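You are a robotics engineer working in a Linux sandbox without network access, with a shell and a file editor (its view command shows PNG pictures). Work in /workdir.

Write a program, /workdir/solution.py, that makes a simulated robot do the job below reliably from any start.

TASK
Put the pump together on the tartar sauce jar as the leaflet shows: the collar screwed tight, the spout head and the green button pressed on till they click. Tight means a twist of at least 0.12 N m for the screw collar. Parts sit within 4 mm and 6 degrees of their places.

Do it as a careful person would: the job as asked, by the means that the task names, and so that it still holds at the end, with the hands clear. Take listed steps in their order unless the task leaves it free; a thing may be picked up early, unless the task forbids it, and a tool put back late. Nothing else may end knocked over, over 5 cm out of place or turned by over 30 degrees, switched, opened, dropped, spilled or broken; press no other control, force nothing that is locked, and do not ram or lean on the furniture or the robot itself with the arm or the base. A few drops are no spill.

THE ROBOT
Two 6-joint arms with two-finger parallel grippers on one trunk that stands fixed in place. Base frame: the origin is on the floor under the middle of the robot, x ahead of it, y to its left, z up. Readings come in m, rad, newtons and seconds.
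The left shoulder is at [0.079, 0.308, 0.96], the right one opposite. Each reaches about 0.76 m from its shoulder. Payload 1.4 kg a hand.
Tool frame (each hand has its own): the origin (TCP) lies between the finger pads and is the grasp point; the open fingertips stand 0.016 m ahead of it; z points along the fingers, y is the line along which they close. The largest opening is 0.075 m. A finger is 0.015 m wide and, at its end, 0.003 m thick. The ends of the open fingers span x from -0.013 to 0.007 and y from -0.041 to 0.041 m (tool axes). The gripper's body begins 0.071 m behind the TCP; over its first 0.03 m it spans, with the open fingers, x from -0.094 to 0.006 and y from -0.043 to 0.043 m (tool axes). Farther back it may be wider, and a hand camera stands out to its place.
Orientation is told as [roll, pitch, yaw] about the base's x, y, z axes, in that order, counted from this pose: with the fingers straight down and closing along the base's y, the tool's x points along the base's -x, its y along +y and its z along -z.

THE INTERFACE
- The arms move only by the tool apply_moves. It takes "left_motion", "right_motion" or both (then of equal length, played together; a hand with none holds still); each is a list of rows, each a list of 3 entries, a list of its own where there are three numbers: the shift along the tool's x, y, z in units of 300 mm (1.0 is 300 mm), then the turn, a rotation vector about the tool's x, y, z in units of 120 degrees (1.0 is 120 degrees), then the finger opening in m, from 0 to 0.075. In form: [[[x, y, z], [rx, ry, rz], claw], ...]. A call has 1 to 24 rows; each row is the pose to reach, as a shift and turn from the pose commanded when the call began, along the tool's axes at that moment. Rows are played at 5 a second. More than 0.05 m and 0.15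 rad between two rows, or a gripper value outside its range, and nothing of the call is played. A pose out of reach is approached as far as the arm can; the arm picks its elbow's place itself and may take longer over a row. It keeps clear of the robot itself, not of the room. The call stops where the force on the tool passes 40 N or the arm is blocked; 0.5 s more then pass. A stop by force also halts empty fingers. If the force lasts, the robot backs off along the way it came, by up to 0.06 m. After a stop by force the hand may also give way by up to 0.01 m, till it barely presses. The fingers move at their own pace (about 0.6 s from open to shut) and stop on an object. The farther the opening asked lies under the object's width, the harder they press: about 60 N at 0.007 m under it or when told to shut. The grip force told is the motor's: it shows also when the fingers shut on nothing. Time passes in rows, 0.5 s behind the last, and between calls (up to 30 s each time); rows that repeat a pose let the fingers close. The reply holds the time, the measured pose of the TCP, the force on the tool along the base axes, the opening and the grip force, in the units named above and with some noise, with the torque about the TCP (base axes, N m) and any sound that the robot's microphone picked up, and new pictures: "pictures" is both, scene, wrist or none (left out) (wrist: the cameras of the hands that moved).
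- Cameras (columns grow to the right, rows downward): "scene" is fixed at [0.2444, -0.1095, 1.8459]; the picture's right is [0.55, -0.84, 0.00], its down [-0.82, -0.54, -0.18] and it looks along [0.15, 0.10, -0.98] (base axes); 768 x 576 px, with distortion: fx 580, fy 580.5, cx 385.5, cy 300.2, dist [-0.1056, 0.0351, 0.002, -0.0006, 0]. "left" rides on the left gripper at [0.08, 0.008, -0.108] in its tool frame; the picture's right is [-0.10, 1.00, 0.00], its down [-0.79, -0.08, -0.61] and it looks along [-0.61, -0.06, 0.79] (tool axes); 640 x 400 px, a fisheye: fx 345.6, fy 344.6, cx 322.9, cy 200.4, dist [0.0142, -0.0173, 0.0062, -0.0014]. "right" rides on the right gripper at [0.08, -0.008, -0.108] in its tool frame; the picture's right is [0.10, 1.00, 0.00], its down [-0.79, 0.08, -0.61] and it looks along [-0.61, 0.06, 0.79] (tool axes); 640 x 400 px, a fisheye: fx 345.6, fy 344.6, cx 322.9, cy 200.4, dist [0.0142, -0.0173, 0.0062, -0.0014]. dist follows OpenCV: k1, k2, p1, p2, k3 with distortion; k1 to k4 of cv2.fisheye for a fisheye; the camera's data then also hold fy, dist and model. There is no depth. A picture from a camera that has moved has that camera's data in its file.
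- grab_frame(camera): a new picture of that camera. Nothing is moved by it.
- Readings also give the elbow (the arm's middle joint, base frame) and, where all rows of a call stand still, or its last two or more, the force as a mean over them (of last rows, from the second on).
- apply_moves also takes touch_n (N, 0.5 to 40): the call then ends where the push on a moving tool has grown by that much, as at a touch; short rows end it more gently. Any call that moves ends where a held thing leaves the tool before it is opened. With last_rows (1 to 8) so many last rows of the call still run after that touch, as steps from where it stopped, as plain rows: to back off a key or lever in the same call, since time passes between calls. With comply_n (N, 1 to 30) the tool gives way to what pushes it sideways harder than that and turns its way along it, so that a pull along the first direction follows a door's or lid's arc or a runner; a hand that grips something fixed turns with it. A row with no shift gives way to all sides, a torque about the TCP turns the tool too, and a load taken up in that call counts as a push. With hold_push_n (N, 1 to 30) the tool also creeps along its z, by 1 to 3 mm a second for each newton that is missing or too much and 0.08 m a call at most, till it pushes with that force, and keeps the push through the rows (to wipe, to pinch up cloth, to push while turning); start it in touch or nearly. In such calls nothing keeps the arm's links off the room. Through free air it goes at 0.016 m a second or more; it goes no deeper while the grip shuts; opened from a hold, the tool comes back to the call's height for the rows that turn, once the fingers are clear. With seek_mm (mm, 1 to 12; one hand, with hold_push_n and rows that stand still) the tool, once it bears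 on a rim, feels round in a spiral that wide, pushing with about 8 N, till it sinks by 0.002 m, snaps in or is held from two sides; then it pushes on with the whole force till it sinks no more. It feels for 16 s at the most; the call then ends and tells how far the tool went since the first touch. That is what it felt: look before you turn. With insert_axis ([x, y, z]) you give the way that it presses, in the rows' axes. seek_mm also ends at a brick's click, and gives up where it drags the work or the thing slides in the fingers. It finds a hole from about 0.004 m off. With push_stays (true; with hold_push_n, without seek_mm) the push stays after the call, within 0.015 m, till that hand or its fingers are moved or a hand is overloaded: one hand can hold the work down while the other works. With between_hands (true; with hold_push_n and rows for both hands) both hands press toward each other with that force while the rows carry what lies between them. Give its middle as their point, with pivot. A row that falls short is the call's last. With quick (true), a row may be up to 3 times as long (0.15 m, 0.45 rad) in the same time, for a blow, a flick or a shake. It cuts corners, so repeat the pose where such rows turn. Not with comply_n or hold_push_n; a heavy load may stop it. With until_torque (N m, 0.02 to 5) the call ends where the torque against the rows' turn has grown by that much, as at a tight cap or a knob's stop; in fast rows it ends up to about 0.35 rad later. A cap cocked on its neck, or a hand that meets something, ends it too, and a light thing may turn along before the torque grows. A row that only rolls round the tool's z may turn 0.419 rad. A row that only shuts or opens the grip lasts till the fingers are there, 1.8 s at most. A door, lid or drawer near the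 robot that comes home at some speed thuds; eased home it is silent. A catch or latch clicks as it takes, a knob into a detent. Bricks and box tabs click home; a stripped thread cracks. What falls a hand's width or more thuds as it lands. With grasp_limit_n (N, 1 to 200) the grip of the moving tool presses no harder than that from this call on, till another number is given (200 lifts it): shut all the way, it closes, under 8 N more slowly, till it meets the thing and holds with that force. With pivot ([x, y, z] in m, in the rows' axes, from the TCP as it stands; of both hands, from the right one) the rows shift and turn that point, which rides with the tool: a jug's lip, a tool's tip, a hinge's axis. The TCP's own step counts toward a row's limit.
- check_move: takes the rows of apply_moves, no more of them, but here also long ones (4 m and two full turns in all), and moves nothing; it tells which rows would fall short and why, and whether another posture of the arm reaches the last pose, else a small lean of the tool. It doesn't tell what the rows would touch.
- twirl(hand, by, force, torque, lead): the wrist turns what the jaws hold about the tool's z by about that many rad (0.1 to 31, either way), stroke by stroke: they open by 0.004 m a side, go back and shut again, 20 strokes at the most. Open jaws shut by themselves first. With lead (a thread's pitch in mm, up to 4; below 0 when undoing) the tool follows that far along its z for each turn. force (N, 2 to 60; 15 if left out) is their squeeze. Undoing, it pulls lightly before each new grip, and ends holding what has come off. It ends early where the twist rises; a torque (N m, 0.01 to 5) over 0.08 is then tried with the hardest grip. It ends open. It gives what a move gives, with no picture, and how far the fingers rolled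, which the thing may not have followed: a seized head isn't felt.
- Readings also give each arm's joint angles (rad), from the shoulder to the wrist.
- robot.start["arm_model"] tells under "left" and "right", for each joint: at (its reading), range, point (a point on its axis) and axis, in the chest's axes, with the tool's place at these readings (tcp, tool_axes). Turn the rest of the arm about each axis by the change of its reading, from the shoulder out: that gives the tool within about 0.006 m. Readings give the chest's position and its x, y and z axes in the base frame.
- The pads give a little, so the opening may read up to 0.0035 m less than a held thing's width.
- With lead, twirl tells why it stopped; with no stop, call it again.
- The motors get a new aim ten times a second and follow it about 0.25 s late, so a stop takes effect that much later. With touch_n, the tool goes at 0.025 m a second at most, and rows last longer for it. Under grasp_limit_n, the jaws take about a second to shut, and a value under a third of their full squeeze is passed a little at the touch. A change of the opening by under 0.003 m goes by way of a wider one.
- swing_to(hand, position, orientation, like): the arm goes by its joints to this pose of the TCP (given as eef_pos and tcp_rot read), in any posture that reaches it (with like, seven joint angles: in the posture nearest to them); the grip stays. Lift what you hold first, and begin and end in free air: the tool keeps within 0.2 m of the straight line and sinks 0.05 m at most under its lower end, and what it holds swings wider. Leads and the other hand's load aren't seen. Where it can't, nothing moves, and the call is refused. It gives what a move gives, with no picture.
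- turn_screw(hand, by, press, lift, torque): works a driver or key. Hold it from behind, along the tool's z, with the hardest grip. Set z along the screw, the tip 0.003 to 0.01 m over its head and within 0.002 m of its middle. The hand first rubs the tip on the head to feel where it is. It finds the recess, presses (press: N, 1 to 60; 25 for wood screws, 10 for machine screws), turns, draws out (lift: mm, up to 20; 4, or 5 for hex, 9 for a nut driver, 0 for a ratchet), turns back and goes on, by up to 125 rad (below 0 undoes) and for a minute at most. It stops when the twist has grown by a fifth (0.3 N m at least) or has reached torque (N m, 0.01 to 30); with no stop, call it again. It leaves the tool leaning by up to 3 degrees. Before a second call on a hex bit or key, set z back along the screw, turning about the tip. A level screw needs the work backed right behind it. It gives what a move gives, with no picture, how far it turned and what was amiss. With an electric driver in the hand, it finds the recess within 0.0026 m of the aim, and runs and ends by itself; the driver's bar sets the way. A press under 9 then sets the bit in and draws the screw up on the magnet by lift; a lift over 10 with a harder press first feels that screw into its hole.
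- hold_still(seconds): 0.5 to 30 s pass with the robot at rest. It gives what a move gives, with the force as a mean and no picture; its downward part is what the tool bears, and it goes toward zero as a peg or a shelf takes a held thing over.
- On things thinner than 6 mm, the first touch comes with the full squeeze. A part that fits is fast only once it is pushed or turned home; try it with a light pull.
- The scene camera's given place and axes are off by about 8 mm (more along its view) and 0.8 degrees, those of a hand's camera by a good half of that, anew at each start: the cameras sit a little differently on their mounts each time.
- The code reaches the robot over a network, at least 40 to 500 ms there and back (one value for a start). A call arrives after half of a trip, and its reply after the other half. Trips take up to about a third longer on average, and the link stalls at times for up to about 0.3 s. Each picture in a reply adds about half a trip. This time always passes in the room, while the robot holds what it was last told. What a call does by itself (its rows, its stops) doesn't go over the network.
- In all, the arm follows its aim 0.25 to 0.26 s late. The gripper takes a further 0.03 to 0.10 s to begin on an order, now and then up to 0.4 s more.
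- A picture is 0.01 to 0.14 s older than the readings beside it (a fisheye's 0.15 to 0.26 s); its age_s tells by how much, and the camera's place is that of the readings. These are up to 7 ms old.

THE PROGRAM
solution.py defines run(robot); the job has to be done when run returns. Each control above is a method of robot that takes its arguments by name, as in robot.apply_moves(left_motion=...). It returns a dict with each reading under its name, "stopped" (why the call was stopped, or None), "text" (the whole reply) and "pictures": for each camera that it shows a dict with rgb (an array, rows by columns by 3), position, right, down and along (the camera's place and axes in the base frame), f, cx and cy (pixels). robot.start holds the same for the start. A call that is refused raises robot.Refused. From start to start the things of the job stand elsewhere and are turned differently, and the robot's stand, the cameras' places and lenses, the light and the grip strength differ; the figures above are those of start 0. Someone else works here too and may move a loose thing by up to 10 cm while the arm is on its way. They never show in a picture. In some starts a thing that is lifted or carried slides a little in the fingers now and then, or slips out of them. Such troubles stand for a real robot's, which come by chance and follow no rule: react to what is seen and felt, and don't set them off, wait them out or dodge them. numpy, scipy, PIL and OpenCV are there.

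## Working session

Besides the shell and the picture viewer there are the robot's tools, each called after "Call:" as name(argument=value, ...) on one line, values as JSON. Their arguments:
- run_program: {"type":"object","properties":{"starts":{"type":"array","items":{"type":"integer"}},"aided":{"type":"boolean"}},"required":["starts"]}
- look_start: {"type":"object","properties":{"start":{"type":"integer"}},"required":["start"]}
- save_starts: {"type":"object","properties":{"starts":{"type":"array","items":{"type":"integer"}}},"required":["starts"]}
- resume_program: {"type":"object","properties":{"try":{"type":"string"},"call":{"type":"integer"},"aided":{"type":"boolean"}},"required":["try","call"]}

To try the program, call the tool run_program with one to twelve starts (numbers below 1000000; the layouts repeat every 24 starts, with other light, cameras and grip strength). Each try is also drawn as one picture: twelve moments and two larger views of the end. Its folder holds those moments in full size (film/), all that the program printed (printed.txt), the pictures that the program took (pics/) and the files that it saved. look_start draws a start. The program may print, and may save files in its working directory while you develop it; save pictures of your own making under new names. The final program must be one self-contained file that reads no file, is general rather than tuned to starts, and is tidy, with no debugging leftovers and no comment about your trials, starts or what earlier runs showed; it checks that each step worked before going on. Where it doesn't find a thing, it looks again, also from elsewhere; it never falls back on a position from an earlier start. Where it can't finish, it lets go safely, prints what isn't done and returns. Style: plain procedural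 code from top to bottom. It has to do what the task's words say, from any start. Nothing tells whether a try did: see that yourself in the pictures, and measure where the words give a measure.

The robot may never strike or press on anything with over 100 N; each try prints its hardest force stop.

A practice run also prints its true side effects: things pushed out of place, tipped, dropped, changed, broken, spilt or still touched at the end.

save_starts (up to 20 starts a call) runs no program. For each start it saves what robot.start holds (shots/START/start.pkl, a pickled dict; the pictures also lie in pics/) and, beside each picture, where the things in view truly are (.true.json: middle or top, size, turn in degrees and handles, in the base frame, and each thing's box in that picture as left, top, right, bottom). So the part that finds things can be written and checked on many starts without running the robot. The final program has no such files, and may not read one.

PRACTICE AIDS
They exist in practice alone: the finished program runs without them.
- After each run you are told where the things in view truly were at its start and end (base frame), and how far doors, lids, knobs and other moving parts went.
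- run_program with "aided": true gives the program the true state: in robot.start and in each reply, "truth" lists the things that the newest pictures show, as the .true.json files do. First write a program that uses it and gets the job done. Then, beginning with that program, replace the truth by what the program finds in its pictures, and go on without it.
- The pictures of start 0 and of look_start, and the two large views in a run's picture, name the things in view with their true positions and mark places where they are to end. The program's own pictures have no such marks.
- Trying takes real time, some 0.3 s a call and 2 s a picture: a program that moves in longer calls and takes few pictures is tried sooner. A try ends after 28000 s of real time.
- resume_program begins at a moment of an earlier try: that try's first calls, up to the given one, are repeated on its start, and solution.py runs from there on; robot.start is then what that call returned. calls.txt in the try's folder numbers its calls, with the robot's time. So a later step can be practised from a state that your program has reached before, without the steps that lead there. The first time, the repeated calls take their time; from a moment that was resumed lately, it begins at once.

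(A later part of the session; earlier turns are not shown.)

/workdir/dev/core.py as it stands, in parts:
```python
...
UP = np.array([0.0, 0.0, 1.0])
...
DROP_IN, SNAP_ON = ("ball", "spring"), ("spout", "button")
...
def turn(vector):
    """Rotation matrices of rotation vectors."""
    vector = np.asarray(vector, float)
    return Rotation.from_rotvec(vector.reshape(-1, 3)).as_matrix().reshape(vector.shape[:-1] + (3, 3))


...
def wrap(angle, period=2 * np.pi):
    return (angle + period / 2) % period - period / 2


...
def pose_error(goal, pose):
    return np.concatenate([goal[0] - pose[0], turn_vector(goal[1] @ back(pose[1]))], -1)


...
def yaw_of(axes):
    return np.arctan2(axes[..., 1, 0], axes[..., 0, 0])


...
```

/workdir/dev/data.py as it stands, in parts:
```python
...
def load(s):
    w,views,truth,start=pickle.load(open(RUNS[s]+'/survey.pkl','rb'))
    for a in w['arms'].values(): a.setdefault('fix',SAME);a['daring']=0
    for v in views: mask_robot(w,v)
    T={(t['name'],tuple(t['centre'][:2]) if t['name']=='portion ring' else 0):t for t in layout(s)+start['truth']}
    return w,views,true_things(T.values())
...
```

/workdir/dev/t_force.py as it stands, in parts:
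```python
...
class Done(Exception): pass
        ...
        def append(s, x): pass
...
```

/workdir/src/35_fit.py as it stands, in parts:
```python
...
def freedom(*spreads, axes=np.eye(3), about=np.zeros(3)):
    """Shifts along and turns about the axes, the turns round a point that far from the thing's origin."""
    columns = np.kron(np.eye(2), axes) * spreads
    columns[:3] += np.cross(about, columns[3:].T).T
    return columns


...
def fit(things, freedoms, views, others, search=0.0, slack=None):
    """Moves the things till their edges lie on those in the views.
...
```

```bash
cd /workdir; cat src/45_find.py; cat dev/ed.py; cat dev/final.sh; cat dev/build.sh
```

```text
# ---------------------------------------------------------------- finding things

CELL = .004
LEVELS = np.array([.004, .009, .017, .026, .045, .065, .09, .118])
GRID = np.stack(np.meshgrid(np.arange(.244, .8, CELL), np.arange(-.6, .6, CELL), TABLE, indexing="ij"), -1)[:, :, 0]
# How things look beside the table's wood: lightness, blueness, greenness and fine detail, and how much each varies.
# The plunger is known by its dark piston.
COLOURS = {"wood": ((0, .01, 0, -4.9), (.2, .07, .025, .5)), "board": ((-.19, .58, -.08, -5.1), (.15, .04, .025, .45)),
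           "jar": ((-.3, .4, -.04, -4.4), (.45, .1, .04, .8)), "lid": ((-.12, .48, -.07, -5), (.2, .05, .025, .55)),
           "barrel": ((-.03, .34, -.05, -5.1), (.2, .09, .025, .45)), "ball": ((-.16, .34, -.06, -2.95), (.18, .13, .03, .45)),
           "spring": ((-.18, .33, -.06, -2.7), (.2, .18, .03, .4)), "plunger": ((-1.15, .42, -.07, -3.6), (.3, .12, .03, .9)),
           "collar": ((-1.08, .49, -.08, -3.9), (.28, .08, .04, 1)), "ring": ((-.6, 1.38, -.12, -2.6), (.35, .22, .06, .8)),
           "spout": ((.18, .44, -.06, -4.1), (.25, .07, .025, .65)), "button": ((-.46, .63, .45, -4.1), (.22, .15, .13, .9)),
           "leaflet": ((.1, .44, -.06, -4), (.4, .08, .03, 1.2))}
# The parts of each shape whose upper rims are looked for as well.
RIMS = {"jar": (1,), "lid": (0, 1), "barrel": (1, 2), "collar": (0,)}
UNROUND = ("jar", "lid", "spout", "pump board", "spout board")
TUMBLERS = ("lid", "barrel", "plunger", "collar", "spout", "button")
LEAST_SCORE, SURE_SCORE, GOOD_SCORE = .14, .26, .33


def colour_picture(view):
    """The view in the terms of COLOURS."""
    if "colours" not in view:
        logs = np.log(cv2.GaussianBlur(view["rgb"].astype(np.float32), (0, 0), .8) + 8)
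        table = GRID[::4, ::4].reshape(-1, 3)
        pixels = project(view, table)
        seen = sample(logs, pixels)
        wood = (sample(view["free"], pixels) > 0) & (seen[:, 0] - seen[:, 2] > .2) & ((table - view["pose"][0]) @ view["pose"][1][:, 2] > 0)
        logs -= np.median(seen[wood], 0) if wood.sum() > 10 else (5.1, 4.9, 4.6)
        light = logs.mean(-1)
        detail = np.log(cv2.GaussianBlur(np.abs(light - cv2.medianBlur(light, 5)), (0, 0), 1.5) + .004)
        view["colours"] = np.dstack([light, logs[..., 2] - logs[..., 0], logs[..., 1] - (logs[..., 0] + logs[..., 2]) / 2, detail]).astype(np.float32)
    return view["colours"]


def likeness(colours, name):
    mean, spread = np.float32(COLOURS[name])
    off = (colours - mean) / spread
    return (1 + np.einsum("ij,ij->i", off, off) / 8) ** -6 / spread.prod()


def floor_height(things, points):
    """The height of the table under points, or of the board that lies there, or of the lid on the jar."""
    flat, boards = points * [1, 1, 0] + UP * TABLE, [thing for thing in things if "board" in thing["kind"]]
    lids = [thing for thing in things if thing["kind"] == "lid" and thing.get("seated")]
    return TABLE + .008 * (distance(boards, flat + UP * .002, within=.01) < 0) + .1275 * (distance(lids, flat + UP * .126, within=.01) < 0)


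def sight_range(view, things):
    """How far the view reaches at each pixel before the robot or one of the things is in the way."""
    far = view["free"] * np.float32(2 if view["name"] == "scene" else .6)
    for part, (position, axes) in thing_solids([thing for thing in things if thing["kind"] in TUMBLERS + ("jar",)]):
        points, mask = position + part["points"] @ axes.T, np.zeros(far.shape, np.uint8)
        if ((points - view["pose"][0]) @ view["pose"][1][:, 2] > 0).all():
            paint_block(mask, view, points[::3])
            far[mask > 0] = np.minimum(far[mask > 0], norm(points.mean(0) - view["pose"][0]))
    return far


def carve(views, floor, names, things, levels=LEVELS):
    """For each of the named colours, how much each cell over the floor shows it in all the views."""
    cells = (floor + levels[:, None, None, None] * UP).reshape(-1, 3).astype(np.float32)
    sums, counts = np.full((len(names), len(cells)), np.log(.1), np.float32), np.ones(len(cells), np.float32)
    for view in views:
        pose = tuple(part.astype(np.float32) for part in view["pose"])
        far, away = sight_range(view, things), norm(cells - pose[0])
        near = np.flatnonzero(((cells - pose[0]) @ pose[1][:, 2] > .08) & (away < far.max()))
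        pixels = project(view, cells[near], pose)
        shown = sample(far, pixels) > away[near]
        near, colours = near[shown], sample(colour_picture(view), pixels[shown])
        wood, board = likeness(colours, "wood") * 3 + 10, likeness(colours, "board")
        for row, name in zip(sums, names):
            own = likeness(colours, name)
            row[near] += np.log(own / (own + wood + board * (name != "board")) + .04)
        counts[near] += 1
    return dict(zip(names, np.exp(sums / counts).reshape((len(names), len(levels)) + floor.shape[:2])))


def edge_directions(colours):
    """The edges in a picture, as directions of twice their angle."""
    x, y = (cv2.Sobel(colours[..., :2], -1, k, 1 - k, scale=1 / 4) for k in (0, 1))
    return np.dstack([(x * x - y * y).sum(-1), 2 * (x * y).sum(-1)]) / ((x * x + y * y).sum(-1, keepdims=True) + .005)


def level_edges(views, cells):
    """The edges that all views agree on at the height of the cells."""
    sums, counts = np.zeros(cells.shape[:2] + (2,), np.float32), np.full(cells.shape[:2] + (1,), 1.5, np.float32)
    for view in views:
        pixels = project(view, cells).astype(np.float32)
        shown = (sample(view["free"], pixels) > 0) & (unit(view["pose"][0] - cells)[..., 2] > .25) & ((cells - view["pose"][0]) @ view["pose"][1][:, 2] > .08)
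        shown = cv2.erode(np.uint8(shown), np.ones((3, 3), np.uint8))[..., None]
        fine = cv2.remap(colour_picture(view), cv2.resize(pixels, None, fx=3, fy=3), None, cv2.INTER_LINEAR)
        sums += cv2.resize(edge_directions(fine), cells.shape[1::-1], interpolation=cv2.INTER_AREA) * shown
        counts += shown
    return sums / counts


def rim_score(part, pose, field):
    """How well the upper rim of a thing's part lies on the edges, with the thing over each cell."""
    on_top = part["points"][:, 2] > part["high"] - .0001
    cells, twice = part["points"][on_top] @ pose[1].T / CELL, 2 * np.arctan2(*(part["along"][on_top] @ pose[1].T).T[1::-1])
    ticks = np.arange(-20, 21)
    marks = np.maximum(1 - np.abs(ticks - cells[:, :2, None]), 0)
    kernels = np.einsum("pi,pj,pk->kij", marks[:, 0], marks[:, 1], -heading(twice)[:, :2] / len(twice))
    return sum(cv2.filter2D(field[..., k], -1, kernels[k], borderType=cv2.BORDER_CONSTANT) for k in (0, 1))


def find_leaflet(white):
    """The leaflet that stands behind the work, if its foot shows in a carved level, and the cells that it hides."""
    labels = cv2.connectedComponents(cv2.morphologyEx(np.uint8(cv2.blur(white, (3, 3)) > .25), cv2.MORPH_OPEN, np.ones((3, 9), np.uint8)))[1]
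    mask = (labels == np.bincount(labels[-2], labels[-2] > 0).argmax()) & (labels > 0)
    columns, behind = np.flatnonzero(mask.any(0)), cv2.dilate(np.uint8(mask), np.ones((7, 9), np.uint8)) > 0
    if not 40 < len(columns) < 160:
        return [], behind
    x, y, _ = GRID[mask.argmax(0)[columns], columns].T
    slopes = np.linspace(-.25, .25, 21)
    fronts = np.median(x - slopes[:, None] * (y - y.mean()), 1)
    best = (np.abs(x - slopes[:, None] * (y - y.mean()) - fronts[:, None]) < CELL).sum(1).argmax()
    return [dict(kind="leaflet", pose=(np.array([fronts[best], y.mean(), TABLE]), turn(-slopes[best] * UP)))], behind


def find_front(marks):
    """The table's front edge, as its slope and its x before the robot's middle: there the wood's grain ends."""
    slopes = np.linspace(-.06, .06, 13)
    fronts = np.quantile(marks[:, 0] - slopes[:, None] * marks[:, 1], .003, axis=1)
    return slopes[fronts.argmax()], fronts.max() - .005


def inland(world, points):
    """How far points lie behind the table's front edge."""
    return points[..., 0] - world["front"][0] * points[..., 1] - world["front"][1]


def attitudes(kind):
    """The ways in which a thing may rest, as poses over a point of the floor."""
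    yaws = {"jar": (10, 90), "lid": (10, 90), "spout": (12, 360), "pump board": (6, 180), "spout board": (6, 180)}.get(kind, (1, 1))
    poses = [(np.zeros(3), turn(UP * np.radians(yaw))) for yaw in range(0, yaws[1], yaws[0])]
    leans = {"barrel": (.6, 1.52), "spring": (np.pi / 2,), "ring": (np.pi / 2,), "collar": (np.pi / 2,)}.get(kind, ())
    for lean in leans:
        for yaw in range(0, 180 if lean == np.pi / 2 else 360, 15):
            axes = turn(UP * np.radians(yaw)) @ turn([0, lean, 0])
            poses.append((UP * SHAPES[kind][0]["radius"] * np.sin(lean) - axes[:, 2] * [1, 1, 0] * SHAPES[kind][0]["high"] / 2, axes))
    return poses


def guesses(kind, views, volume, floor, things):
    """The likeliest places of a thing in a carved volume, each with its "colour" score."""
    half = int(max(norm(part["middle"]) + part["size"] for part in SHAPES[kind]) / CELL) + 4
    around = np.stack(np.meshgrid(LEVELS[:len(volume)], *[np.arange(-half, half + 1) * CELL] * 2, indexing="ij"), -1)[..., [1, 2, 0]]
    cells = floor + LEVELS[:len(volume), None, None, None] * UP
    found, volume = [], volume * (distance(things, cells, within=.01) > .003)
    rims = [(SHAPES[kind][k], level_edges(views, floor + UP * SHAPES[kind][k]["high"])) for k in RIMS.get(kind, ())]
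    for position, axes in attitudes(kind):
        far = distance([dict(kind=kind, pose=(position, axes))], around, within=.02)
        inside = far < 0
        beside = (far > .004) & (far < .009) & inside.any((1, 2), keepdims=True) & ~inside.any(0)
        kernel = np.float32(inside / inside.sum() - .7 * beside / beside.sum())
        score = sum(cv2.filter2D(level, -1, weights, borderType=cv2.BORDER_CONSTANT) for level, weights in zip(volume, kernel) if weights.any())
        if axes[2, 2] < .99:
            score = score * (.6 if kind == "ring" else .9)
        elif rims:
            score = score + sum(rim_score(part, (position, axes), field) for part, field in rims) * 2 / len(rims)
        peaks = np.argwhere((score == cv2.dilate(score, np.ones((7, 7)))) & (score > .03))
        for i, k in peaks[np.argsort(-score[tuple(peaks.T)])[:12]]:
            found.append(dict(kind=kind, pose=(floor[i, k] + position, axes), colour=score[i, k]))
    kept = []
    for guess in sorted(found, key=lambda guess: -guess["colour"]):
        middle, up = middle_of(guess), guess["pose"][1][:, 2]
        peers = [other for other in kept if abs(other["pose"][1][2, 2] - up[2]) < .1]
        twins = [norm(middle_of(other) - middle) < .025 and abs(other["pose"][1][:, 2] @ up) > .9 for other in peers]
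        needed = max([.5 * other["colour"] for other in kept[:1]] + [.7 * other["colour"] for other in peers[:1]], default=0)
        if len(peers) < 4 and guess["colour"] > needed and not any(twins) and distance(things, middle + UP * .012) > -.001:
            kept.append(guess)
    holders = [compose(thing["pose"], (np.array([.08, .065, .008]), np.eye(3))) for thing in things if (kind, thing["kind"]) == ("plunger", "spout board")]
    return kept + [dict(kind=kind, pose=pose, colour=.3) for pose in holders]


def best_views(views, thing, things, count=7):
    """The views that show most of a thing, taken in turn from the different cameras."""
    ranked = {}
    for view in views:
        points = edges(thing, view["pose"][0])[0][::3]
        share = in_sight(view, points, placed(thing_solids(things) + view["solids"]))[1].mean()
        if share > .15:
            ranked.setdefault(view["name"], []).append((-share * view["f"] / norm(middle_of(thing) - view["pose"][0]), view))
    ranked = [(worth / (1 + k), view) for own in ranked.values() for k, (worth, view) in enumerate(sorted(own, key=lambda pair: pair[0]))]
    return [view for _, view in sorted(ranked, key=lambda pair: pair[0])[:count]]


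def tipped(guess, downhill, lean):
    """The guess leaning that way from a board's edge, with its lowest point on the table."""
    tip = turn(np.cross(UP, downhill) * lean)
    pose = middle_of(guess) + tip @ (guess["pose"][0] - middle_of(guess)), tip @ guess["pose"][1]
    return dict(guess, pose=raised(pose, TABLE - edges(dict(guess, pose=pose), UP * 9)[0][:, 2].min()))


def refine(guess, views, things):
    """The guess fitted to the views: as it is, or else tilted, as on the edge of a board."""
    kind, views, guess = guess["kind"], best_views(views, guess, things), dict(guess, score=0.0)
    size, twist, upright = SHAPES[kind][0]["size"], .06 * (kind in UNROUND), lean_of(guess["pose"][1]) < .1
    if not views:
        return guess
    if kind == "ball":
        fit([guess], [freedom(.001, .001, .0003, 0, 0, 0)], views, things)
        return dict(guess, score=guess["colour"] * .7)
    spokes, tries = heading(np.arange(24) * np.pi / 12), []
    low = floor_height(things, middle_of(guess) + spokes * size) < TABLE + .004
    if upright and 0 < low.mean() < 1 and kind not in ("jar", "pump board", "spout board"):
        tries = [tipped(guess, unit(spokes[low].mean(0)), np.arcsin(min(.008 / size / share, .7))) for share in (.9, 1.25, 1.7)]
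    if upright:
        fit([guess], [freedom(.003, .003, .0004, .003, .03 * (kind == "spout") + .003, twist, axes=guess["pose"][1])], views, things, .007)
    else:
        tries = [dict(guess)]
    for tilted in tries:
        lean, about = min(.0015 / size, .08) + .05 * (not upright), middle_of(tilted) - tilted["pose"][0]
        fit([tilted], [freedom(.003, .003, .0015, lean, lean, twist if upright else .1, about=about)], views, things, .008)
    return max([guess] + tries, key=lambda found: found["score"] + .02 * (found is guess))


def outline_score(kind, poses, views):
    """How well a thing's rims and its outline lie on the edges in the views, at each of many poses, and how low it then reaches."""
    marks = [np.c_[part["points"], part["along"], np.zeros(len(part["points"]))][::3] for part in SHAPES[kind]]
    for part in [part for part in SHAPES[kind] if not part["half"].any()]:
        heights = np.linspace(part["low"], part["high"], 2 * int((part["high"] - part["low"]) / .008) + 1)[1::2]
        marks += [np.r_[spot(part["pose"], height), part["pose"][1][:, 2], side * part["radius"]] for height in heights for side in (-1, 1)]
    marks, total = np.vstack(marks), 0
    points, along = poses[0][:, None] + marks[:, :3] @ back(poses[1]), marks[:, 3:6] @ back(poses[1])
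    for view in views:
        if "edges" not in view:
            view["edges"] = cv2.GaussianBlur(edge_directions(colour_picture(view)) * view["free"][..., None], (0, 0), 2)
        shown = points + unit(np.cross(along, points - view["pose"][0])) * marks[:, 6:]
        pixels = project(view, shown)
        twice = 2 * np.arctan2(*(project(view, shown + along * .001) - pixels).T).T
        total -= (sample(view["edges"], pixels) * heading(twice)[..., :2]).sum(-1).mean(-1)
    return total / len(views), (points[..., 2] - np.abs(marks[:, 6]) * norm(along[..., :2])).min(1)


def tumbled(guess, views, things):
    """Guesses for a thing that may have fallen any way round, with its first part about where the guess has it."""
    kind, views, picker = guess["kind"], best_views(views, guess, things, 5), np.random.default_rng(2)
    if not views:
        return []
    points, origin = np.vstack([part["points"] for part in SHAPES[kind]]), (-SHAPES[kind][0]["middle"], np.eye(3))
    steps = np.r_[1, 1, 1, 2 / np.sqrt((np.cross(np.eye(3)[:, None], points + origin[0]) ** 2).sum(-1).mean(1))]
    shifts = picker.normal(size=(3000, 3)) * .003 + UP * picker.exponential(.008, (3000, 1))
    poses = middle_of(guess) + shifts, Rotation.from_quat(picker.normal(size=(3000, 4))).as_matrix()
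    for spread, count in ((.005, 20), (.004, 14), (.003, 10), (.002, 8), (.001, 5), (0, 3)):
        scores, lowest = outline_score(kind, compose(poses, origin), views)
        worth, best = scores - 20 * np.maximum(TABLE - .001 - lowest, 0), []
        for _ in range(count):
            best.append(worth.argmax())
            worth[((poses[1] * poses[1][best[-1]]).sum(1) > .9)[:, 0 if kind == "spout" else 2:].all(1)] -= 1
        changes = picker.normal(size=(count, 100, 6)) * spread * steps * np.linspace(0, 1, 100)[:, None] ** .3
        poses = compose((poses[0][best].repeat(100, 0), poses[1][best].repeat(100, 0)), nudge(SAME, changes.reshape(-1, 6)))
    return [dict(guess, pose=compose((poses[0][100 * k], poses[1][100 * k]), origin)) for k in range(count) if scores[best[k]] > .15]


def tidy_axes(thing):
    """Turns a round thing's own axes about its axis till their y is level, and takes the end of a lying spring
    that is nearer to the robot for its top."""
    (position, axes), kind = thing["pose"], thing["kind"]
    if kind in ("spring", "ring") and axes[2, 2] < .5 and axes[:2, 2] @ (position[:2] - [.06, np.copysign(.3, position[1])]) > 0:
        position, axes = 2 * middle_of(thing) - position, axes * [1, -1, -1]
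    if kind not in UNROUND:
        thing["pose"] = position, turn(UP * np.arctan2(axes[1, 2], axes[0, 2])) @ turn([0, lean_of(axes) * (lean_of(axes) > .03), 0])


def find(world, kinds, views, height=None, least=LEAST_SCORE):
    """Adds a thing of each of the kinds to the known things, on the floor or at a height. Returns the kinds that didn't show."""
    things, missing = world["things"], []
    floor = GRID + UP * height if height else GRID * [1, 1, 0] + UP * floor_height(things, GRID)[..., None]
    volumes = carve(views, floor, list({kind.split()[-1] for kind in kinds}), things, LEVELS[1:2] if "board" in kinds[0] else LEVELS)
    for kind in kinds:
        volume = volumes[kind.split()[-1]] * (~world["behind"] & (inland(world, GRID) > -.04))
        tries = guesses(kind, views, volume[:3] if kind == "plunger" else volume, floor, things)
        if "board" in kind:
            tries += [dict(guess, pose=(guess["pose"][0], guess["pose"][1] * [-1, -1, 1])) for guess in tries]
        first, tries = tries, [refine(guess, views, things) for guess in tries]
        if kind in TUMBLERS and not height and not any(guess["score"] > GOOD_SCORE and lean_of(guess["pose"][1]) < .1 for guess in tries):
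            fallen = [refine(other, views, things) for guess in first[:6] for other in tumbled(guess, views, things)]
            tries += [guess for guess in fallen if guess["score"] > max(.28, *(other["score"] + .03 for other in tries))]
        # What seems to lie in the jar's wall is a mirror image.
        jars = [thing for thing in things if thing["kind"] == "jar"]
        tries = [guess for guess in tries if np.quantile(distance(jars, edges(guess, UP * 9)[0]), .05) > -.003]
        best = max(tries, key=lambda guess: guess["score"] + guess["colour"] / 2, default=None)
        note("find", kind, [(round(t["colour"], 2), round(t["score"], 2), round(np.degrees(lean_of(t["pose"][1])))) for t in tries], best and best["pose"][0] * 1e3)  #DBG
        if best and min(best["score"], best["colour"] / .55) > least:
            tidy_axes(best)
            things.append(best)
        else:
            missing.append(kind)
    return missing


def survey(world, views):
    """Finds the leaflet, the boards, the jar and the parts in the views of the look round."""
    world["front"] = find_front(world["marks"])
    leaflets, world["behind"] = find_leaflet(carve(views, GRID, ["leaflet"], [], LEVELS[:1])["leaflet"][0])
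    choices = [list(leaflets), list(leaflets)]
    for world["things"], boards in zip(choices, (["pump board", "spout board"], ["spout board", "pump board"])):
        find(world, boards, views)
    world["things"] = max(choices, key=lambda things: sum(thing.get("score", 0) for thing in things))
    find(world, ["jar", "lid", "ring", "ring", "button", "spout", "spring", "barrel", "plunger", "collar", "ball"], views)


def read_label(world, views):
    """Adds what the views tell of how much print there is on each of the jar's four sides."""
    jar = named(world, "jar")
    across, height = np.meshgrid(np.arange(-.036, .037, .001), np.arange(.04, .086, .001))
    for side, seen in enumerate(jar.setdefault("print", [[], [], [], []])):
        axes = jar["pose"][1] @ turn(UP * side * np.pi / 2)
        points = jar["pose"][0] + np.stack([across, 0 * across - .053, height], -1) @ axes.T
        for view in views:
            line = view["pose"][0] - points.mean((0, 1))
            sharpness = unit(line) @ -axes[:, 1] * view["f"] / norm(line)
            shown = in_sight(view, points[::3, ::3].reshape(-1, 3), placed(thing_solids(lying(world)) + view["solids"]))[1]
            if sharpness > 300 and shown.mean() > .5:
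                grey = np.log(sample(view["rgb"], project(view, points)).mean(-1) + 15)
                marks = np.abs(cv2.GaussianBlur(grey, (0, 0), 1) - cv2.GaussianBlur(grey, (0, 0), 3))
                seen.append(np.median(marks[::3, ::3].ravel()[shown]))

def sub(path, old, new, count=1):
    path = '/workdir/src/' + path
    s = open(path).read()
    assert s.count(old) >= 1, (path, old)
    assert count != 1 or s.count(old) == 1, ('ambiguous', path, old)
    open(path, 'w').write(s.replace(old, new))
def between(path, first, last, new):
    """Replaces from the start of first up to (not including) last; last=None means the end."""
    path = '/workdir/src/' + path
    s = open(path).read()
    i = s.index(first); k = len(s) if last is None else s.index(last, i + 1)
    open(path, 'w').write(s[:i] + new + s[k:])
#!/bin/bash
# clean build -> /workdir/final.py (copy to solution.py by hand)
cd /workdir; cat src/*.py | grep -v '#DBG' | python3 -c "import sys; sys.stdout.write(sys.stdin.read().rstrip()+'\n')" > final.py; python3 -m py_compile final.py && python3 dev/lint.py final.py
#!/bin/bash
# usage: build.sh [test file]   (dev build: core + debug helpers + optional test main)
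cd /workdir; cat src/*.py dev/dbg.py > dev/core.py; cat dev/core.py "$@" > solution.py; python3 -m py_compile solution.py
```

```bash
cd /workdir; cat src/60_act.py; grep -n "def look_down" -A25 src/*.py; grep -n '"spout"' src/25_shapes.py; cat dev/data.py | head -80
```

```text
# ---------------------------------------------------------------- taking and setting down

def set_fingers(world, arm, opening, **options):
    arm["opening"] = opening
    return command(world, {arm["name"]: [arm["aim"]] * 2}, **options)


def view_slack(views):
    """How far off the views may be: little where the table's grain holds them."""
    return [freedom(*[.0006] * 3, *[.002] * 3) * (1 if view["ties"] >= 20 else 4) for view in views]


def grasp_freedom(arm):
    """How a held part may have shifted and turned between the pads."""
    thing, (position, axes) = arm["held"], tool_pose(arm)
    return freedom(.003, .001, .003, .015, .03 if thing["kind"] == "spring" else .06, .06 if thing["kind"] in UNROUND else .015, axes=axes, about=position + axes @ PINCH - thing["pose"][0])


def check_grasp(world, arm, views):
    """Takes the held part's fitted pose for how it is held; where that fits the views badly, it may have swung round between the pads."""
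    thing, (position, axes) = arm["held"], tool_pose(arm)
    pinch, tries = position + axes @ PINCH, []
    if thing["score"] < .22 and thing["kind"] != "ball":
        swings = [*np.outer(np.linspace(-.72, .72, 13), axes[:, 1]), *np.outer(np.linspace(-.3, .3, 6 * (thing["kind"] in UNROUND)), thing["pose"][1][:, 2])]
        tries = [dict(thing, pose=compose((pinch, turn(swing)), (thing["pose"][0] - pinch, thing["pose"][1]))) for swing in swings]
    for guess in tries:
        fit([guess], [grasp_freedom(dict(arm, held=guess))], views, lying(world), .007)
    best = max([thing] + tries, key=lambda guess: guess["score"] + .07 * (guess is thing))
    if tries: note("SWUNG", thing["kind"], thing["score"], np.array([t["score"] for t in tries]), best is not thing)  #DBG
    swung = norm(pose_error(best["pose"], thing["pose"])[3:])
    thing.update(pose=best["pose"], grasp=compose(invert((position, axes)), best["pose"]))
    if swung > .2:
        raise Setback(f"the {thing['kind']} has turned in the fingers")


def sight(world, arm, thing, looseness):
    """Fits a thing to a new view from the hand, and the view to the things round it."""
    views, others = look(world, arm), lying(world, thing)
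    near = [norm(middle_of(other) - thing["pose"][0]) < .35 and other["kind"] not in ("leaflet", "ball") and not other.get("lost") for other in others]
    anchors = [dict(other) for other, close in zip(others, near) if close and views[0]["ties"] < 40]
    before = thing["pose"], views[0]["pose"]  #DBG
    fit([thing] + anchors, [looseness] + [np.zeros((6, 0))] * len(anchors), views, [other for other, close in zip(others, near) if not close or not anchors],
        .008, view_slack(views))
    adopt(world, views)
    note("sight", thing["kind"], arm["name"], "score", thing["score"], thing["seen"], "moved", pose_error(thing["pose"], before[0]) * 1e3, "view", pose_error(views[0]["pose"], before[1]) * 1e3, [(t["kind"], round(float(t["score"]), 2), int(t["seen"])) for t in anchors if t["seen"] > 5])  #DBG
    views[0]["fitted"] = [dict(t) for t in world["things"]]  #DBG
    tell(world, thing["kind"])  #DBG
    if thing is arm["held"]:
        check_grasp(world, arm, views)


def over(arm, goal, drop):
    """The tool's pose from which a dip by drop ends at goal."""
    way = chain(arm, arm["q"])[1][:, 1]
    return nudge(goal, way * drop / way[2])


def hover(world, arm, goal, above):
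    """Brings the tool to the pose above, in a posture from which it can go on to goal."""
    low = solve(arm, goal)[0]
    travel(world, arm, solve(arm, above, low)[0], low)


def approach(thing, goal):
    """The pose from which the fingers come down on a thing; to the jar's wall they come along their own line."""
    slant = goal[1][..., 2] * [1, 1, 0] * .05 * (thing["kind"] == "jar")
    return raised((goal[0] - slant, goal[1]), lift_height(thing))


def draw_up(world, arm, least):
    """Raises the hand by at least so much, and on till it and what it holds are clear."""
    rises = np.arange(least, .18, .01)
    q, reached = solve(arm, raised(tool_pose(arm), rises), arm["q"])
    clear = room(lying(world), arm_balls(arm, q, arm["gap"], arm["held"])) > .003
    go_straight(world, arm, raised(tool_pose(arm), rises[(clear | ~reached).argmax()]), .006, free=False)


def reach_for(world, arm, thing, grip, opening):
    """Brings the open fingers round a thing, after a look whether it is still there."""
    kind, before = thing["kind"], thing["pose"]
    arm["opening"], stray, lean = opening, .004 if kind == "ball" else .0015, .03 if lean_of(before[1]) > .03 else .003
    hover(world, arm, compose(before, grip), approach(thing, compose(before, grip)))
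    sight(world, arm, thing, freedom(stray, stray, lean / 30, lean, lean, .02 * (kind in UNROUND or lean_of(before[1]) > 1), about=middle_of(thing) - before[0]))
    if thing["score"] < LEAST_SCORE or norm(thing["pose"][0] - before[0]) > 3 * stray + .001:
        lose(thing, f"the {kind} isn't where it was")
    goal = compose(thing["pose"], grip)
    go_straight(world, arm, over(arm, goal, .008), .008)
    tips = goal[0] + FINGER_OUTLINE[1:3] @ goal[1].T
    if (tips[:, 2] - floor_height(lying(world), tips)).min() < .0035:
        settle(world, arm, over(arm, goal, .006), PINCH, (.002, .003, .04, .08), 4)
        dip(world, arm, tool_pose(arm)[0][2] - goal[0][2] + .003)
    else:
        settle(world, arm, raised(goal, .001), PINCH, (.002, .0013 if kind == "barrel" else .002, .04, .05), 6)
    note("reached", kind, pose_error(tool_pose(arm), goal) * 1e3, "F", arm["force"])  #DBG


def take(world, arm, thing, grip):
    """Grips a part and lifts it clear."""
    kind, (piece, pinch) = thing["kind"], gripped_piece(thing["kind"], grip)
    width = GRIPS[kind][1] if kind == "barrel" else 2 * piece["radius"]
    roomy = room(lying(world, thing), arm_balls(arm, solve(arm, raised(compose(thing["pose"], grip), .003))[0], width + .026)) > 0
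    opening = min(width + (.024 if roomy else .014), WIDE)
    world["last grip"] = arm["name"], kind, compose(thing["pose"], grip)[1]
    reach_for(world, arm, thing, grip, opening)
    set_fingers(world, arm, 0, grasp_limit_n=30)
    note("gripped", kind, arm["gap"], pose_error(tool_pose(arm), compose(thing["pose"], grip)) * 1e3, "F", arm["force"])  #DBG
    if not .65 * width < arm["gap"] < width + .003:
        set_fingers(world, arm, opening)
        lose(thing, f"the fingers missed the {kind}")
    position, axes = compose(invert(tool_pose(arm)), compose(thing["pose"], piece["pose"]))
    middle, axes = spot((position, axes), pinch[2]) * [1, 0, 1], turn(np.cross(axes[:, 2], unit(axes[:, 2] * [1, 0, 1]))) @ axes
    arm["held"], thing["grasp"] = thing, compose((middle - axes[:, 2] * pinch[2], axes), invert(piece["pose"]))
    thing.update({"home": thing["pose"][0], "least gap": min(arm["gap"], .03 if kind == "barrel" else 1) - .004})
    go_straight(world, arm, raised(tool_pose(arm), .015), .004, free=False)
    draw_up(world, arm, lift_height(thing) - .015)


def hold_pose(arm, place):
    """The tool's pose that brings what it holds to the place."""
    return compose(place, invert(arm["held"]["grasp"]))


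def let_go(world, arm):
    """Opens the fingers a little and draws the hand up."""
    thing, arm["held"] = arm["held"], None
    set_fingers(world, arm, min(arm["gap"] + .016, WIDE))
    if arm["gap"] < arm["opening"] - .004:
        note("FINGERS BLOCKED", arm["gap"], arm["opening"])  #DBG
        set_fingers(world, arm, max(arm["gap"] - .001, 0))
    draw_up(world, arm, lift_height(thing))


def set_down(world, arm, place):
    """Puts what the hand holds down at the place."""
    thing = arm["held"]
    place = plan_place(world, arm, place, .04)
    hover(world, arm, hold_pose(arm, place), hold_pose(arm, raised(place, .04)))
    sight(world, arm, thing, grasp_freedom(arm) * (thing["kind"] != "ball"))
    goal = hold_pose(arm, place)
    go_straight(world, arm, over(arm, goal, .009), .008)
    settle(world, arm, over(arm, goal, .006), thing["grasp"][0], (.004, .003, .025, .1), 4)
    dip(world, arm, thing["pose"][0][2] - place[0][2] + .003)
    note("set down", thing["kind"], pose_error(thing["pose"], place) * 1e3, arm["force"])  #DBG
    thing["pose"] = nudge(place, pose_error(thing["pose"], place) * [1, 1, 0, 0, 0, 1])
    let_go(world, arm)


def put_aside(world, arm):
    """Stands what the hand holds back where it was, or else at the nearest free spot that it can reach."""
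    thing, things = arm["held"], lying(world)
    home = np.r_[thing["home"][:2], floor_height(things, thing["home"])]
    for position in [home] * int(home[2] < TABLE + .01) + free_spots(world, thing, things, [arm], 20):
        for yaw in np.arange(12) * np.pi / 6 if thing["kind"] == "spout" else (0,):
            place = position, turn((yaw_of(thing["pose"][1]) + yaw) * UP)
            if fits_in(world, thing, place, things) and best_turn(world, arm, place, .04) is not None:
                return set_down(world, arm, place)
    raise NoWay(f"no place to put the {thing['kind']} down")


def move_away(world, thing, ghosts):
    """Stands a part elsewhere, clear of the ghosts. Tells whether there was a way to."""
    _, arm, grip, place = plan_shift(world, thing, pick_costs(world, thing, lying(world, thing)), lying(world, thing) + ghosts)
    note("CLEAR", thing["kind"], _, thing["pose"][0], place and place[0])  #DBG
    if arm:
        take(world, arm, thing, grip)
        set_down(world, arm, place)
    return bool(arm)


def loose_parts(world, *but):
    return [thing for thing in lying(world, *but) if thing["kind"] in GRIPS and not thing.get("seated")]


def make_room(world, thing):
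    """Stands the part elsewhere that does most to keep the hands from the thing. Tells whether it did."""
    near = [other for other in loose_parts(world, thing) if norm(other["pose"][0] - thing["pose"][0]) < .3]
    cost, costs = take_cost(world, thing, lying(world, thing)), [take_cost(world, thing, lying(world, thing, other)) for other in near]
    for k in np.argsort(costs):
        ghosts = [dict(kind="jar", pose=(position, np.eye(3))) for position in (near[k]["pose"][0], thing["pose"][0])]
        if costs[k] < cost - 2 and move_away(world, near[k], ghosts):
            return True
    return False

src/40_move.py:225:def look_down(world):
src/40_move.py-226-    """A placed view from the scene camera."""
src/40_move.py-227-    view = new_view(world, "scene", world["robot"].grab_frame(camera="scene")["pictures"]["scene"])
src/40_move.py-228-    register(world, [view], .015)
src/40_move.py-229-    world.setdefault("shots", []).append(view)  #DBG
src/40_move.py-230-    return view
src/40_move.py-231-
src/40_move.py-232-
src/40_move.py-233-def adopt(world, views):
src/40_move.py-234-    """Takes the cameras' places in fitted views for where the hands truly are."""
src/40_move.py-235-    for view in views:
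src/40_move.py-236-        arm = world["arms"][view["name"]]
src/40_move.py-237-        arm["fix"] = compose(arm["fix"], compose(invert(tool_pose(arm)), compose(view["pose"], invert(arm["camera"]))))
src/40_move.py-238-
src/40_move.py-239-
src/40_move.py-240-def watch(world, arm, target, facing=None, drop=.0, slopes=(.2, .35, .5, .7, .95), distances=(.21, .24, .28, .34, .41)):
src/40_move.py-241-    """Brings the arm's camera to look at a point, toward the heading facing or else across the other camera's line of sight.
src/40_move.py-242-
src/40_move.py-243-    It leaves the other hand room to go down by drop.
src/40_move.py-244-    """
src/40_move.py-245-    azimuth, slope, far = (a.ravel() for a in np.meshgrid(np.arange(-2.4, 2.41, .2), slopes, distances))
src/40_move.py-246-    lines, other = heading(azimuth) * np.cos(slope)[:, None] - UP * np.sin(slope)[:, None], other_arm(world, arm)
src/40_move.py-247-    axes = tool_axes(azimuth, 1.15 - slope)
src/40_move.py-248-    poses, cost = (target - lines * far[:, None] - axes @ arm["camera"][0], axes), 8 * far + np.abs(slope - slopes[0])
src/40_move.py-249-    points, radii = present_balls(other)
src/40_move.py-250-    cost -= .4 * (norm(poses[0] - tool_pose(arm)[0]) < .02)
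47:    "spout": [solid(0, 29.5, 14.8), solid(29.5, 38.5, 4.8), solid(15, 79, 5.5, at=(0, 0, 22), lean=-1.6), solid(1, 15.5, 5.5, at=(-82.5, 0, 0))],
import glob,pickle,os
from core import *
from lay import layout
from sheet import sheet
KIND={'steel sauce jar':'jar','square jar lid':'lid','pump barrel':'barrel','valve ball':'ball','pump spring':'spring','pump plunger':'plunger','portion ring':'ring','screw collar':'collar','spout head':'spout','push button':'button','grey pump board':'pump board','grey spout board':'spout board'}
RUNS={int(d.split('start')[1])%24:d for d in glob.glob('/workdir/runs/006_*')+glob.glob('/workdir/runs/01[23]_*')}
def true_things(T):
    out=[]
    for t in T:
        k=KIND.get(t['name'])
        if not k: continue
        R=turn([0,0,np.radians(t['yaw'])+(np.pi/2 if 'board' in k else 0)]);c=np.array(t['centre'],float);c[2]=t['foot_top_z'][0]
        if k=='spout': c=c+R@[.038,0,0]
        out.append(dict(kind=k,pose=(c,R),tilt=t['tilt'] if k!='ball' else 0,name=t['name'],centre=np.array(t['centre'])))
    return out
def load(s):
    w,views,truth,start=pickle.load(open(RUNS[s]+'/survey.pkl','rb'))
    for a in w['arms'].values(): a.setdefault('fix',SAME);a['daring']=0
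    for v in views: mask_robot(w,v)
    T={(t['name'],tuple(t['centre'][:2]) if t['name']=='portion ring' else 0):t for t in layout(s)+start['truth']}
    return w,views,true_things(T.values())
def overlay(v,things,centre,half,size=300,others=()):
    p=project(v,np.array(centre));k=size/(2*half)
    M=np.array([[-k,0,size/2+k*p[0]],[0,-k,size/2+k*p[1]]])
    im=cv2.warpAffine(v['rgb'][...,::-1].copy(),M,(size,size),flags=cv2.INTER_CUBIC)
    for t in things:
        P,_=edges(t,v['pose'][0]);px,ok=in_sight(v,P,placed(thing_solids(list(things)+list(others))+v['solids']))
        for q in px[ok]@M[:,:2].T+M[:,2]: cv2.circle(im,tuple(np.round(q*16).astype(int)),16,(0,0,255),-1,cv2.LINE_AA,4)
    return im

def true_world(s):
    w,views,_=load(s);W=pickle.load(open(RUNS[s]+'/world.pkl','rb'));T=[]
    for t in W['things']:
        if not any(o['kind']==t['kind'] and norm(o['pose'][0]-t['pose'][0])<.01 for o in T): T.append(t)
    w['tried']=[];w['things']=[];return w,views,T
```

```bash
cd /workdir; cat src/80_run.py; cat src/55_search.py; cat dev/dbg.py; cat dev/t_job.py
```

```text
# ---------------------------------------------------------------- the job

PATIENCE = 8


def look_over(world):
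    """Calibrates the arms and finds what there is on the table."""
    scene = new_view(world, "scene", world["robot"].start["pictures"]["scene"])
    for arm in world["arms"].values():
        swing(world, arm, solve(arm, (np.array([.3, .42 * arm["side"], 1.0]), tool_axes(0., .1)))[0])
    views = look_round(world)
    register(world, [scene], .01)
    survey(world, views + [scene])
    if any(thing["kind"] == "jar" for thing in world["things"]):
        read_label(world, views + [scene])


def find_the_rest(world):
    """Searches for the things that haven't shown yet; what still doesn't is searched for again when its turn comes."""
    for kind in dict.fromkeys(["jar"] + PARTS):
        for _ in range(max(PARTS.count(kind), 1) - sum(thing["kind"] == kind for thing in world["things"])):
            with suppress(Setback):
                search(world, kind)


def find_again(world, thing):
    """Finds a lost thing. A part that was lost over the pump and doesn't show beside it may well have dropped into its place."""
    kind, arm = thing["kind"], min(world["arms"].values(), key=parked)
    if kind != "jar" and norm((thing["pose"][0] - locate(world, "jar")["pose"][0])[:2]) < (.006 if kind in DROP_IN else .015):
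        thing["lost"] = False
        with suppress(Setback):
            (check_drop if kind in DROP_IN else check_seat)(world, arm, thing)
    if thing["lost"]:
        search(world, kind, thing)
    elif thing.get("seated") and not find(world, [kind], views_of(world, spot(named(world, "jar")["pose"], .05)), least=SURE_SCORE):
        forget(world, thing)


def recover(world, keep_hold):
    """Gets back to where a step can begin: the hands clear, empty unless they are to keep hold, and all things' places known."""
    for arm in world["arms"].values():
        if arm["held"] and arm["held"].get("seated"):
            let_go(world, arm)
        set_fingers(world, arm, arm["opening"] if arm["held"] else max(arm["opening"], min(arm["gap"] + .016, WIDE)))
        check_hold(arm)
        if not parked(arm):
            draw_up(world, arm, .04)
    for thing in sorted(world["things"], key=lambda thing: thing["kind"] != "jar"):
        if thing.get("lost"):
            find_again(world, thing)
    for arm in world["arms"].values():
        if arm["held"] and not keep_hold:
            put_aside(world, arm)


def persist(world, step, *arguments):
    """Does a step, and after a setback does it again: with another grip, and with smaller margins where there was no way."""
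    world.update({"elbow room": 0.0, "tried": []})
    patience, daring = PATIENCE, 0
    for attempt in range(PATIENCE):
        for arm in world["arms"].values():
            arm["daring"] = min(daring, 2)
        try:
            if attempt:
                recover(world, step is mount and attempt % 2)
            world.pop("last grip", None)
            return step(world, *arguments)
        except world["troubles"] as trouble:
            print(f"Setback: {trouble}.")
            note("SETBACK", trouble, "" if isinstance(trouble, Setback) else __import__("traceback").format_exc())  #DBG
            if "last grip" in world:
                world["tried"].append(world.pop("last grip"))
            daring += isinstance(trouble, NoWay)
            patience -= 4 if isinstance(trouble, NotFound) else 1
            if patience <= 0:
                raise Setback(str(trouble)) from trouble


def stand_back(world):
    """Leaves the hands empty and clear of the work, as far as can be."""
    for arm in world["arms"].values():
        for step in (put_aside, let_go, park):
            try:
                if step is park or arm["held"] and not (step is put_aside and arm["held"].get("seated")):
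                    step(world, arm)
            except world["troubles"] as trouble:
                print(f"Setback: {trouble}.")


def run(robot):
    robot = Counted(robot)  #DBG
    world = new_world(robot)
    steps = [("looking the table over", look_over), ("finding all parts", find_the_rest), ("drawing the jar near", bring_jar)]
    for index, kind in enumerate(PARTS):
        steps.append((f"setting the {kind} in", mount, kind, PARTS[:index + 1].count(kind)))
        if kind == "collar":
            steps.append(("screwing the collar tight", tighten))
    try:
        while steps:
            persist(world, *steps[0][1:])
            checkpoint(world, steps[0][0].replace(" ", "_"))  #DBG
            steps.pop(0)
        print("The pump is together" + "".join(f", but {flaw}" for flaw in world["flaws"]) + ".")
    except Setback:
        print("Not done: " + ", ".join(step[0] for step in steps) + ".")
    finally:
        dump_shots(world)  #DBG
        stand_back(world)
# ---------------------------------------------------------------- looking again

SEARCH_SPOTS = [(.42, .25), (.42, -.25), (.45, 0), (.6, .15), (.6, -.15), (.42, .45), (.42, -.45)]


def pump(world):
    """The jar and what sits on it."""
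    return [thing for thing in world["things"] if thing["kind"] == "jar" or thing.get("seated")]


def carry(things, before, after):
    """Moves things along with one that went from before to after."""
    for thing in things:
        thing["pose"] = compose(compose(after, invert(before)), thing["pose"])


def views_of(world, target):
    """Views of a point from above: some from each empty hand that can get near, and the scene camera's."""
    views = []
    for arm in sorted(world["arms"].values(), key=parked):
        toward = np.arctan2(*(target - arm["points"][0])[1::-1])
        for aside in () if arm["held"] else (-.9, .9):
            before = arm["q"]
            if watch(world, arm, target, toward + aside, slopes=(.9, .7, 1.1), distances=(.26, .3, .36)) and (aside < 0 or norm(arm["q"] - before) > .1):
                views += look(world, arm)
        park(world, arm)
    return views + [look_down(world)]


def find_pump(world, views, least):
    """Finds the jar anew by the lid that sits on it. Tells whether it did."""
    parts, jar, lid = pump(world), named(world, "jar"), named(world, "lid")
    forget(world, *parts)
    found = not find(world, ["lid"], views, lid["pose"][0][2] - TABLE, least)
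    if found:
        position, axes = world["things"].pop()["pose"]
        turned = wrap(yaw_of(axes) - yaw_of(lid["pose"][1]), np.pi / 2)
        carry(parts, lid["pose"], (np.r_[position[:2], lid["pose"][0][2]], turn(turned * UP) @ lid["pose"][1]))
        jar.update(lost=False, print=[[], [], [], []])
    world["things"] += parts
    return found


def search(world, kind, lost=None):
    """Looks for a thing of the kind, first where it was lost and then all over the table.

    What shows only from afar is looked at again from near by. The longer it looks, the less sure it has to be.
    """
    views, covered = [], kind == "jar" and len(pump(world)) > 1
    spots = ([lost["pose"][0][:2]] if lost else []) + SEARCH_SPOTS
    if not covered:
        forget(world, lost)
    for count, least in enumerate(np.linspace(SURE_SCORE, LEAST_SCORE, len(spots) + 1), 1):
        views = views[-10:] + views_of(world, np.r_[spots[(count - 1) % len(spots)], TABLE + (.17 if kind == "jar" else .05)])
        if not (find_pump(world, views, least) if covered else not find(world, [kind], views, least=least)):
            continue
        thing = lost if covered else world["things"][-1]
        if covered or count > len(SEARCH_SPOTS) or norm(spots[:count] - middle_of(thing)[:2]).min() < .11:
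            if any(other["kind"] == "jar" for other in world["things"]):
                read_label(world, views)
            return thing
        forget(world, thing)
        spots.insert(count, middle_of(thing)[:2])
    raise NotFound(f"the {kind} can't be found")


def locate(world, kind):
    """A thing of the kind that isn't set in yet; if none is known, it is searched for."""
    known = [thing for thing in world["things"] if thing["kind"] == kind and not thing.get("seated")]
    return known[0] if known else search(world, kind)


import time as _time, pickle as _pickle, os as _os
np.set_printoptions(suppress=True, precision=2, linewidth=200)
_LOG = None
def note(*a):
    global _LOG
    if _os.environ.get("NOTE_STDOUT"):
        print(*[round(float(x), 4) if isinstance(x, (float, np.floating)) else x for x in a]); return
    if _LOG is None: _LOG = open("notes.txt", "a")
    print(*[round(float(x), 4) if isinstance(x, (float, np.floating)) else x for x in a], file=_LOG, flush=True)
def dump(name, thing):
    _pickle.dump(thing, open(name + ".pkl", "wb"))
def bare(world):
    return {k: v for k, v in world.items() if k not in ("robot", "reply", "troubles")}
def resume(robot, path):
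    got = _pickle.load(open("/workdir/runs/" + path + ".pkl", "rb"))
    world = got[0] if isinstance(got, tuple) else got
    world["robot"] = Counted(robot, world.get("n", 0))
    for a in world["arms"].values(): a.setdefault("fix", SAME); a.setdefault("astray", False); a["daring"] = 0
    world["elbow room"] = 0.0; world.setdefault("flaws", []); world["tried"] = []; world["troubles"] = (Setback, robot.Refused); world.setdefault("front", find_front(world["marks"]))
    take_readings(world, robot.start)
    return world
import signal as _signal
def _late(*a): raise TimeoutError("watchdog")
def watchdog(real=1200, cpu=300):
    _signal.signal(_signal.SIGALRM, _late); _signal.alarm(real)
    _signal.signal(_signal.SIGPROF, _late); _signal.setitimer(_signal.ITIMER_PROF, cpu)
if "/runs/" in _os.getcwd(): watchdog()

CALL_LIMIT = [420]
class Counted:
    def __init__(s, robot, n=0): s._r, s.n, s.start, s.Refused = robot, n, robot.start, robot.Refused
    def __getattr__(s, k):
        f = getattr(s._r, k)
        def g(**a):
            s.n += 1
            if s.n > CALL_LIMIT[0]: raise TimeoutError("too many calls")
            r = f(**a)
            if "/runs/" in _os.getcwd():
                known = ("left_", "right_", "chest ", "t:", "truth")
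                extra = [l for l in r.get("text", "").split("\n") if l.strip() and not l.startswith(known)]
                with open("texts.txt", "a") as out: print(s.n, k, r.get("t"), {x: y for x, y in a.items() if "motion" not in x and k != "swing_to"}, [len(y) for x, y in a.items() if "motion" in x], " | ".join(extra)[:400], file=out)
            return r
        return g
def checkpoint(world, tag):
    n = getattr(world["robot"], "n", 0)
    note("CHECKPOINT", tag, "call", n, "t", world["reply"]["t"], "cpu", _time.process_time())
    if "/runs/" in _os.getcwd(): dump(f"cp{n}_{tag}", dict({k: v for k, v in bare(world).items() if k not in ("shots", "log", "views")}, n=n))
def dump_shots(world):
    keep = ("rgb", "pose", "name", "f", "fy", "cx", "cy", "dist", "model", "arms", "q", "play", "gap", "truth", "fitted", "ties", "t", "given", "aim")
    dump("shots", dict(bare(world), views=None, shots=[{k: v[k] for k in keep if k in v} for v in world.get("shots", [])]))
KIND={'steel sauce jar':'jar','square jar lid':'lid','pump barrel':'barrel','valve ball':'ball','pump spring':'spring','pump plunger':'plunger','portion ring':'ring','screw collar':'collar','spout head':'spout','push button':'button','grey pump board':'pump board','grey spout board':'spout board'}
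def tell(world, *kinds):
    r = world["reply"]
    if r.get("truth"): note("   truth", [(KIND[t["name"]], t["centre"], t["foot_top_z"], t["tilt"], t["yaw"]) for t in r.get("truth", []) if t["name"] in KIND and (KIND[t["name"]] in kinds or not kinds and t["centre"][2] > .79)])

def heard(reply):
    text = reply.get("text", "")
    lines = [l for l in text.split("\n") if any(w in l.lower() for w in ("click", "sound", "thud", "crack", "heard", "microphone"))]
    if lines: note("HEARD", reply["t"], lines)
PATIENCE = 8
CALL_LIMIT[0] = 900
_run = run
def run(robot):
    watchdog(5400, 1500)
    try: _run(robot)
    except TimeoutError as e: print("TIMEOUT", e)
```

```bash
cd /workdir; dev/build.sh dev/t_job.py; cd dev; cat > sy.py <<'E'
import pickle,copy,sys
from data import *
D=pickle.load(open('/tmp/spouts.pkl','rb'))
UNDO={(221,0):3.26,(203,0):2.63,(223,1):-3.42}
TRUE={200:0,202:-1,203:3,217:-1,218:1,219:0,220:1,221:5,222:1,223:1}
for s,(w,sets) in sorted(D.items()):
  for n,views in enumerate(sets):
    out=[]
    for off in (0,-5,5):
      for mode in ('old','new'):
        things=[dict(t) for t in views[0]['fitted']]
        sp=[t for t in things if t['kind']=='spout'][0];jar=[t for t in things if t['kind']=='jar'][0]
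        sp['pose']=sp['pose'][0],turn(UP*np.radians(UNDO.get((s,n),0)))@sp['pose'][1]
        was=sp['pose']
        sp['pose']=sp['pose'][0],turn(UP*np.radians(off))@sp['pose'][1]
        vs=[dict(v) for v in views]
        parts=[t for t in things if (t['kind']=='jar' or t.get('seated')) and t is not sp and t['kind'] not in DROP_IN]
        rest=[t for t in things if t is not sp and not any(t is p for p in parts)]
        yaw=freedom(0,0,0,0,0,.1,axes=sp['pose'][1]);none=np.zeros((6,0))
        b=vs[2]['pose']
        if mode=='old': fit([sp],[yaw],vs,rest+parts,.016)
        else:
            anchors=[dict(t) for t in parts]
            fit(anchors,[none]*len(anchors),vs[2:],rest+[sp],.008,[freedom(.003,.003,0,0,0,0)])
            mid=vs[2]['pose']
            fit([sp],[yaw],vs,rest+parts,.016,[none,none,freedom(.001,.001,0,0,0,0)])
        out.append(f"{np.degrees(pose_error(sp['pose'],was)[5]):5.1f}")
      if off==0: info=(pose_error(mid,b)[:2]*1e3,pose_error(vs[2]['pose'],mid)[:2]*1e3, round(float(np.degrees(wrap(yaw_of(sp['pose'][1])-yaw_of(jar['pose'][1]),np.pi/2))),1))
    print(s,n,*out,*info,'true' if n else '',TRUE[s] if n else '',flush=True)
E
timeout 300 python3 sy.py
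```

```text
200 0   0.0  -0.2   0.0  -0.2  -0.0  -0.2 [-0.47 -0.38] [-0.55 -2.06] -0.3  
200 1  -0.0  -0.0  -0.0  -0.0   0.0   0.0 [-0.9  0. ] [-0.28 -1.52] -0.2 true 0
201 0  -0.0  -0.0  -0.1  -0.1   0.1   0.1 [-0.6 -1.3] [0. 0.] 0.6  Traceback (most recent call last):
  File "/workdir/dev/sy.py", line 29, in <module>
    print(s,n,*out,*info,'true' if n else '',TRUE[s] if n else '',flush=True)
                                             ~~~~^^^
KeyError: 201
```

```bash
cd /workdir/dev; sed -i 's/TRUE\[s\]/TRUE.get(s)/' sy.py; timeout 300 python3 sy.py
```

```text
200 0   0.0  -0.2   0.0  -0.2  -0.0  -0.2 [-0.47 -0.38] [-0.55 -2.06] -0.3  
200 1  -0.0  -0.0  -0.0  -0.0   0.0   0.0 [-0.9  0. ] [-0.28 -1.52] -0.2 true 0
201 0  -0.0  -0.0  -0.1  -0.1   0.1   0.1 [-0.6 -1.3] [0. 0.] 0.6  
201 1   0.0   0.0   0.0   0.0  -0.0  -0.0 [-0.55 -1.25] [0.25 0.49] 0.1 true None
202 0  -0.0  -0.0   0.0   0.0  -0.0  -0.0 [-1.77  0.04] [0. 0.] 0.9  
202 1   0.0   0.0  -0.1  -0.1   0.0   0.0 [-1.35  0.04] [0.61 0.74] -1.1 true -1
203 0  -2.7  -2.7  -2.7  -2.7  -0.0  -0.1 [-0.44  0.69] [-0.28  0.39] -2.0  
203 1  -0.0   0.0   0.0   0.0  -0.0  -0.0 [-0.73  0.54] [-0.36  0.59] 3.2 true 3Traceback (most recent call last):
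  File "/workdir/dev/sy.py", line 11, in <module>
    things=[dict(t) for t in views[0]['fitted']]
                             ~~~~~^^^
IndexError: list index out of range
```

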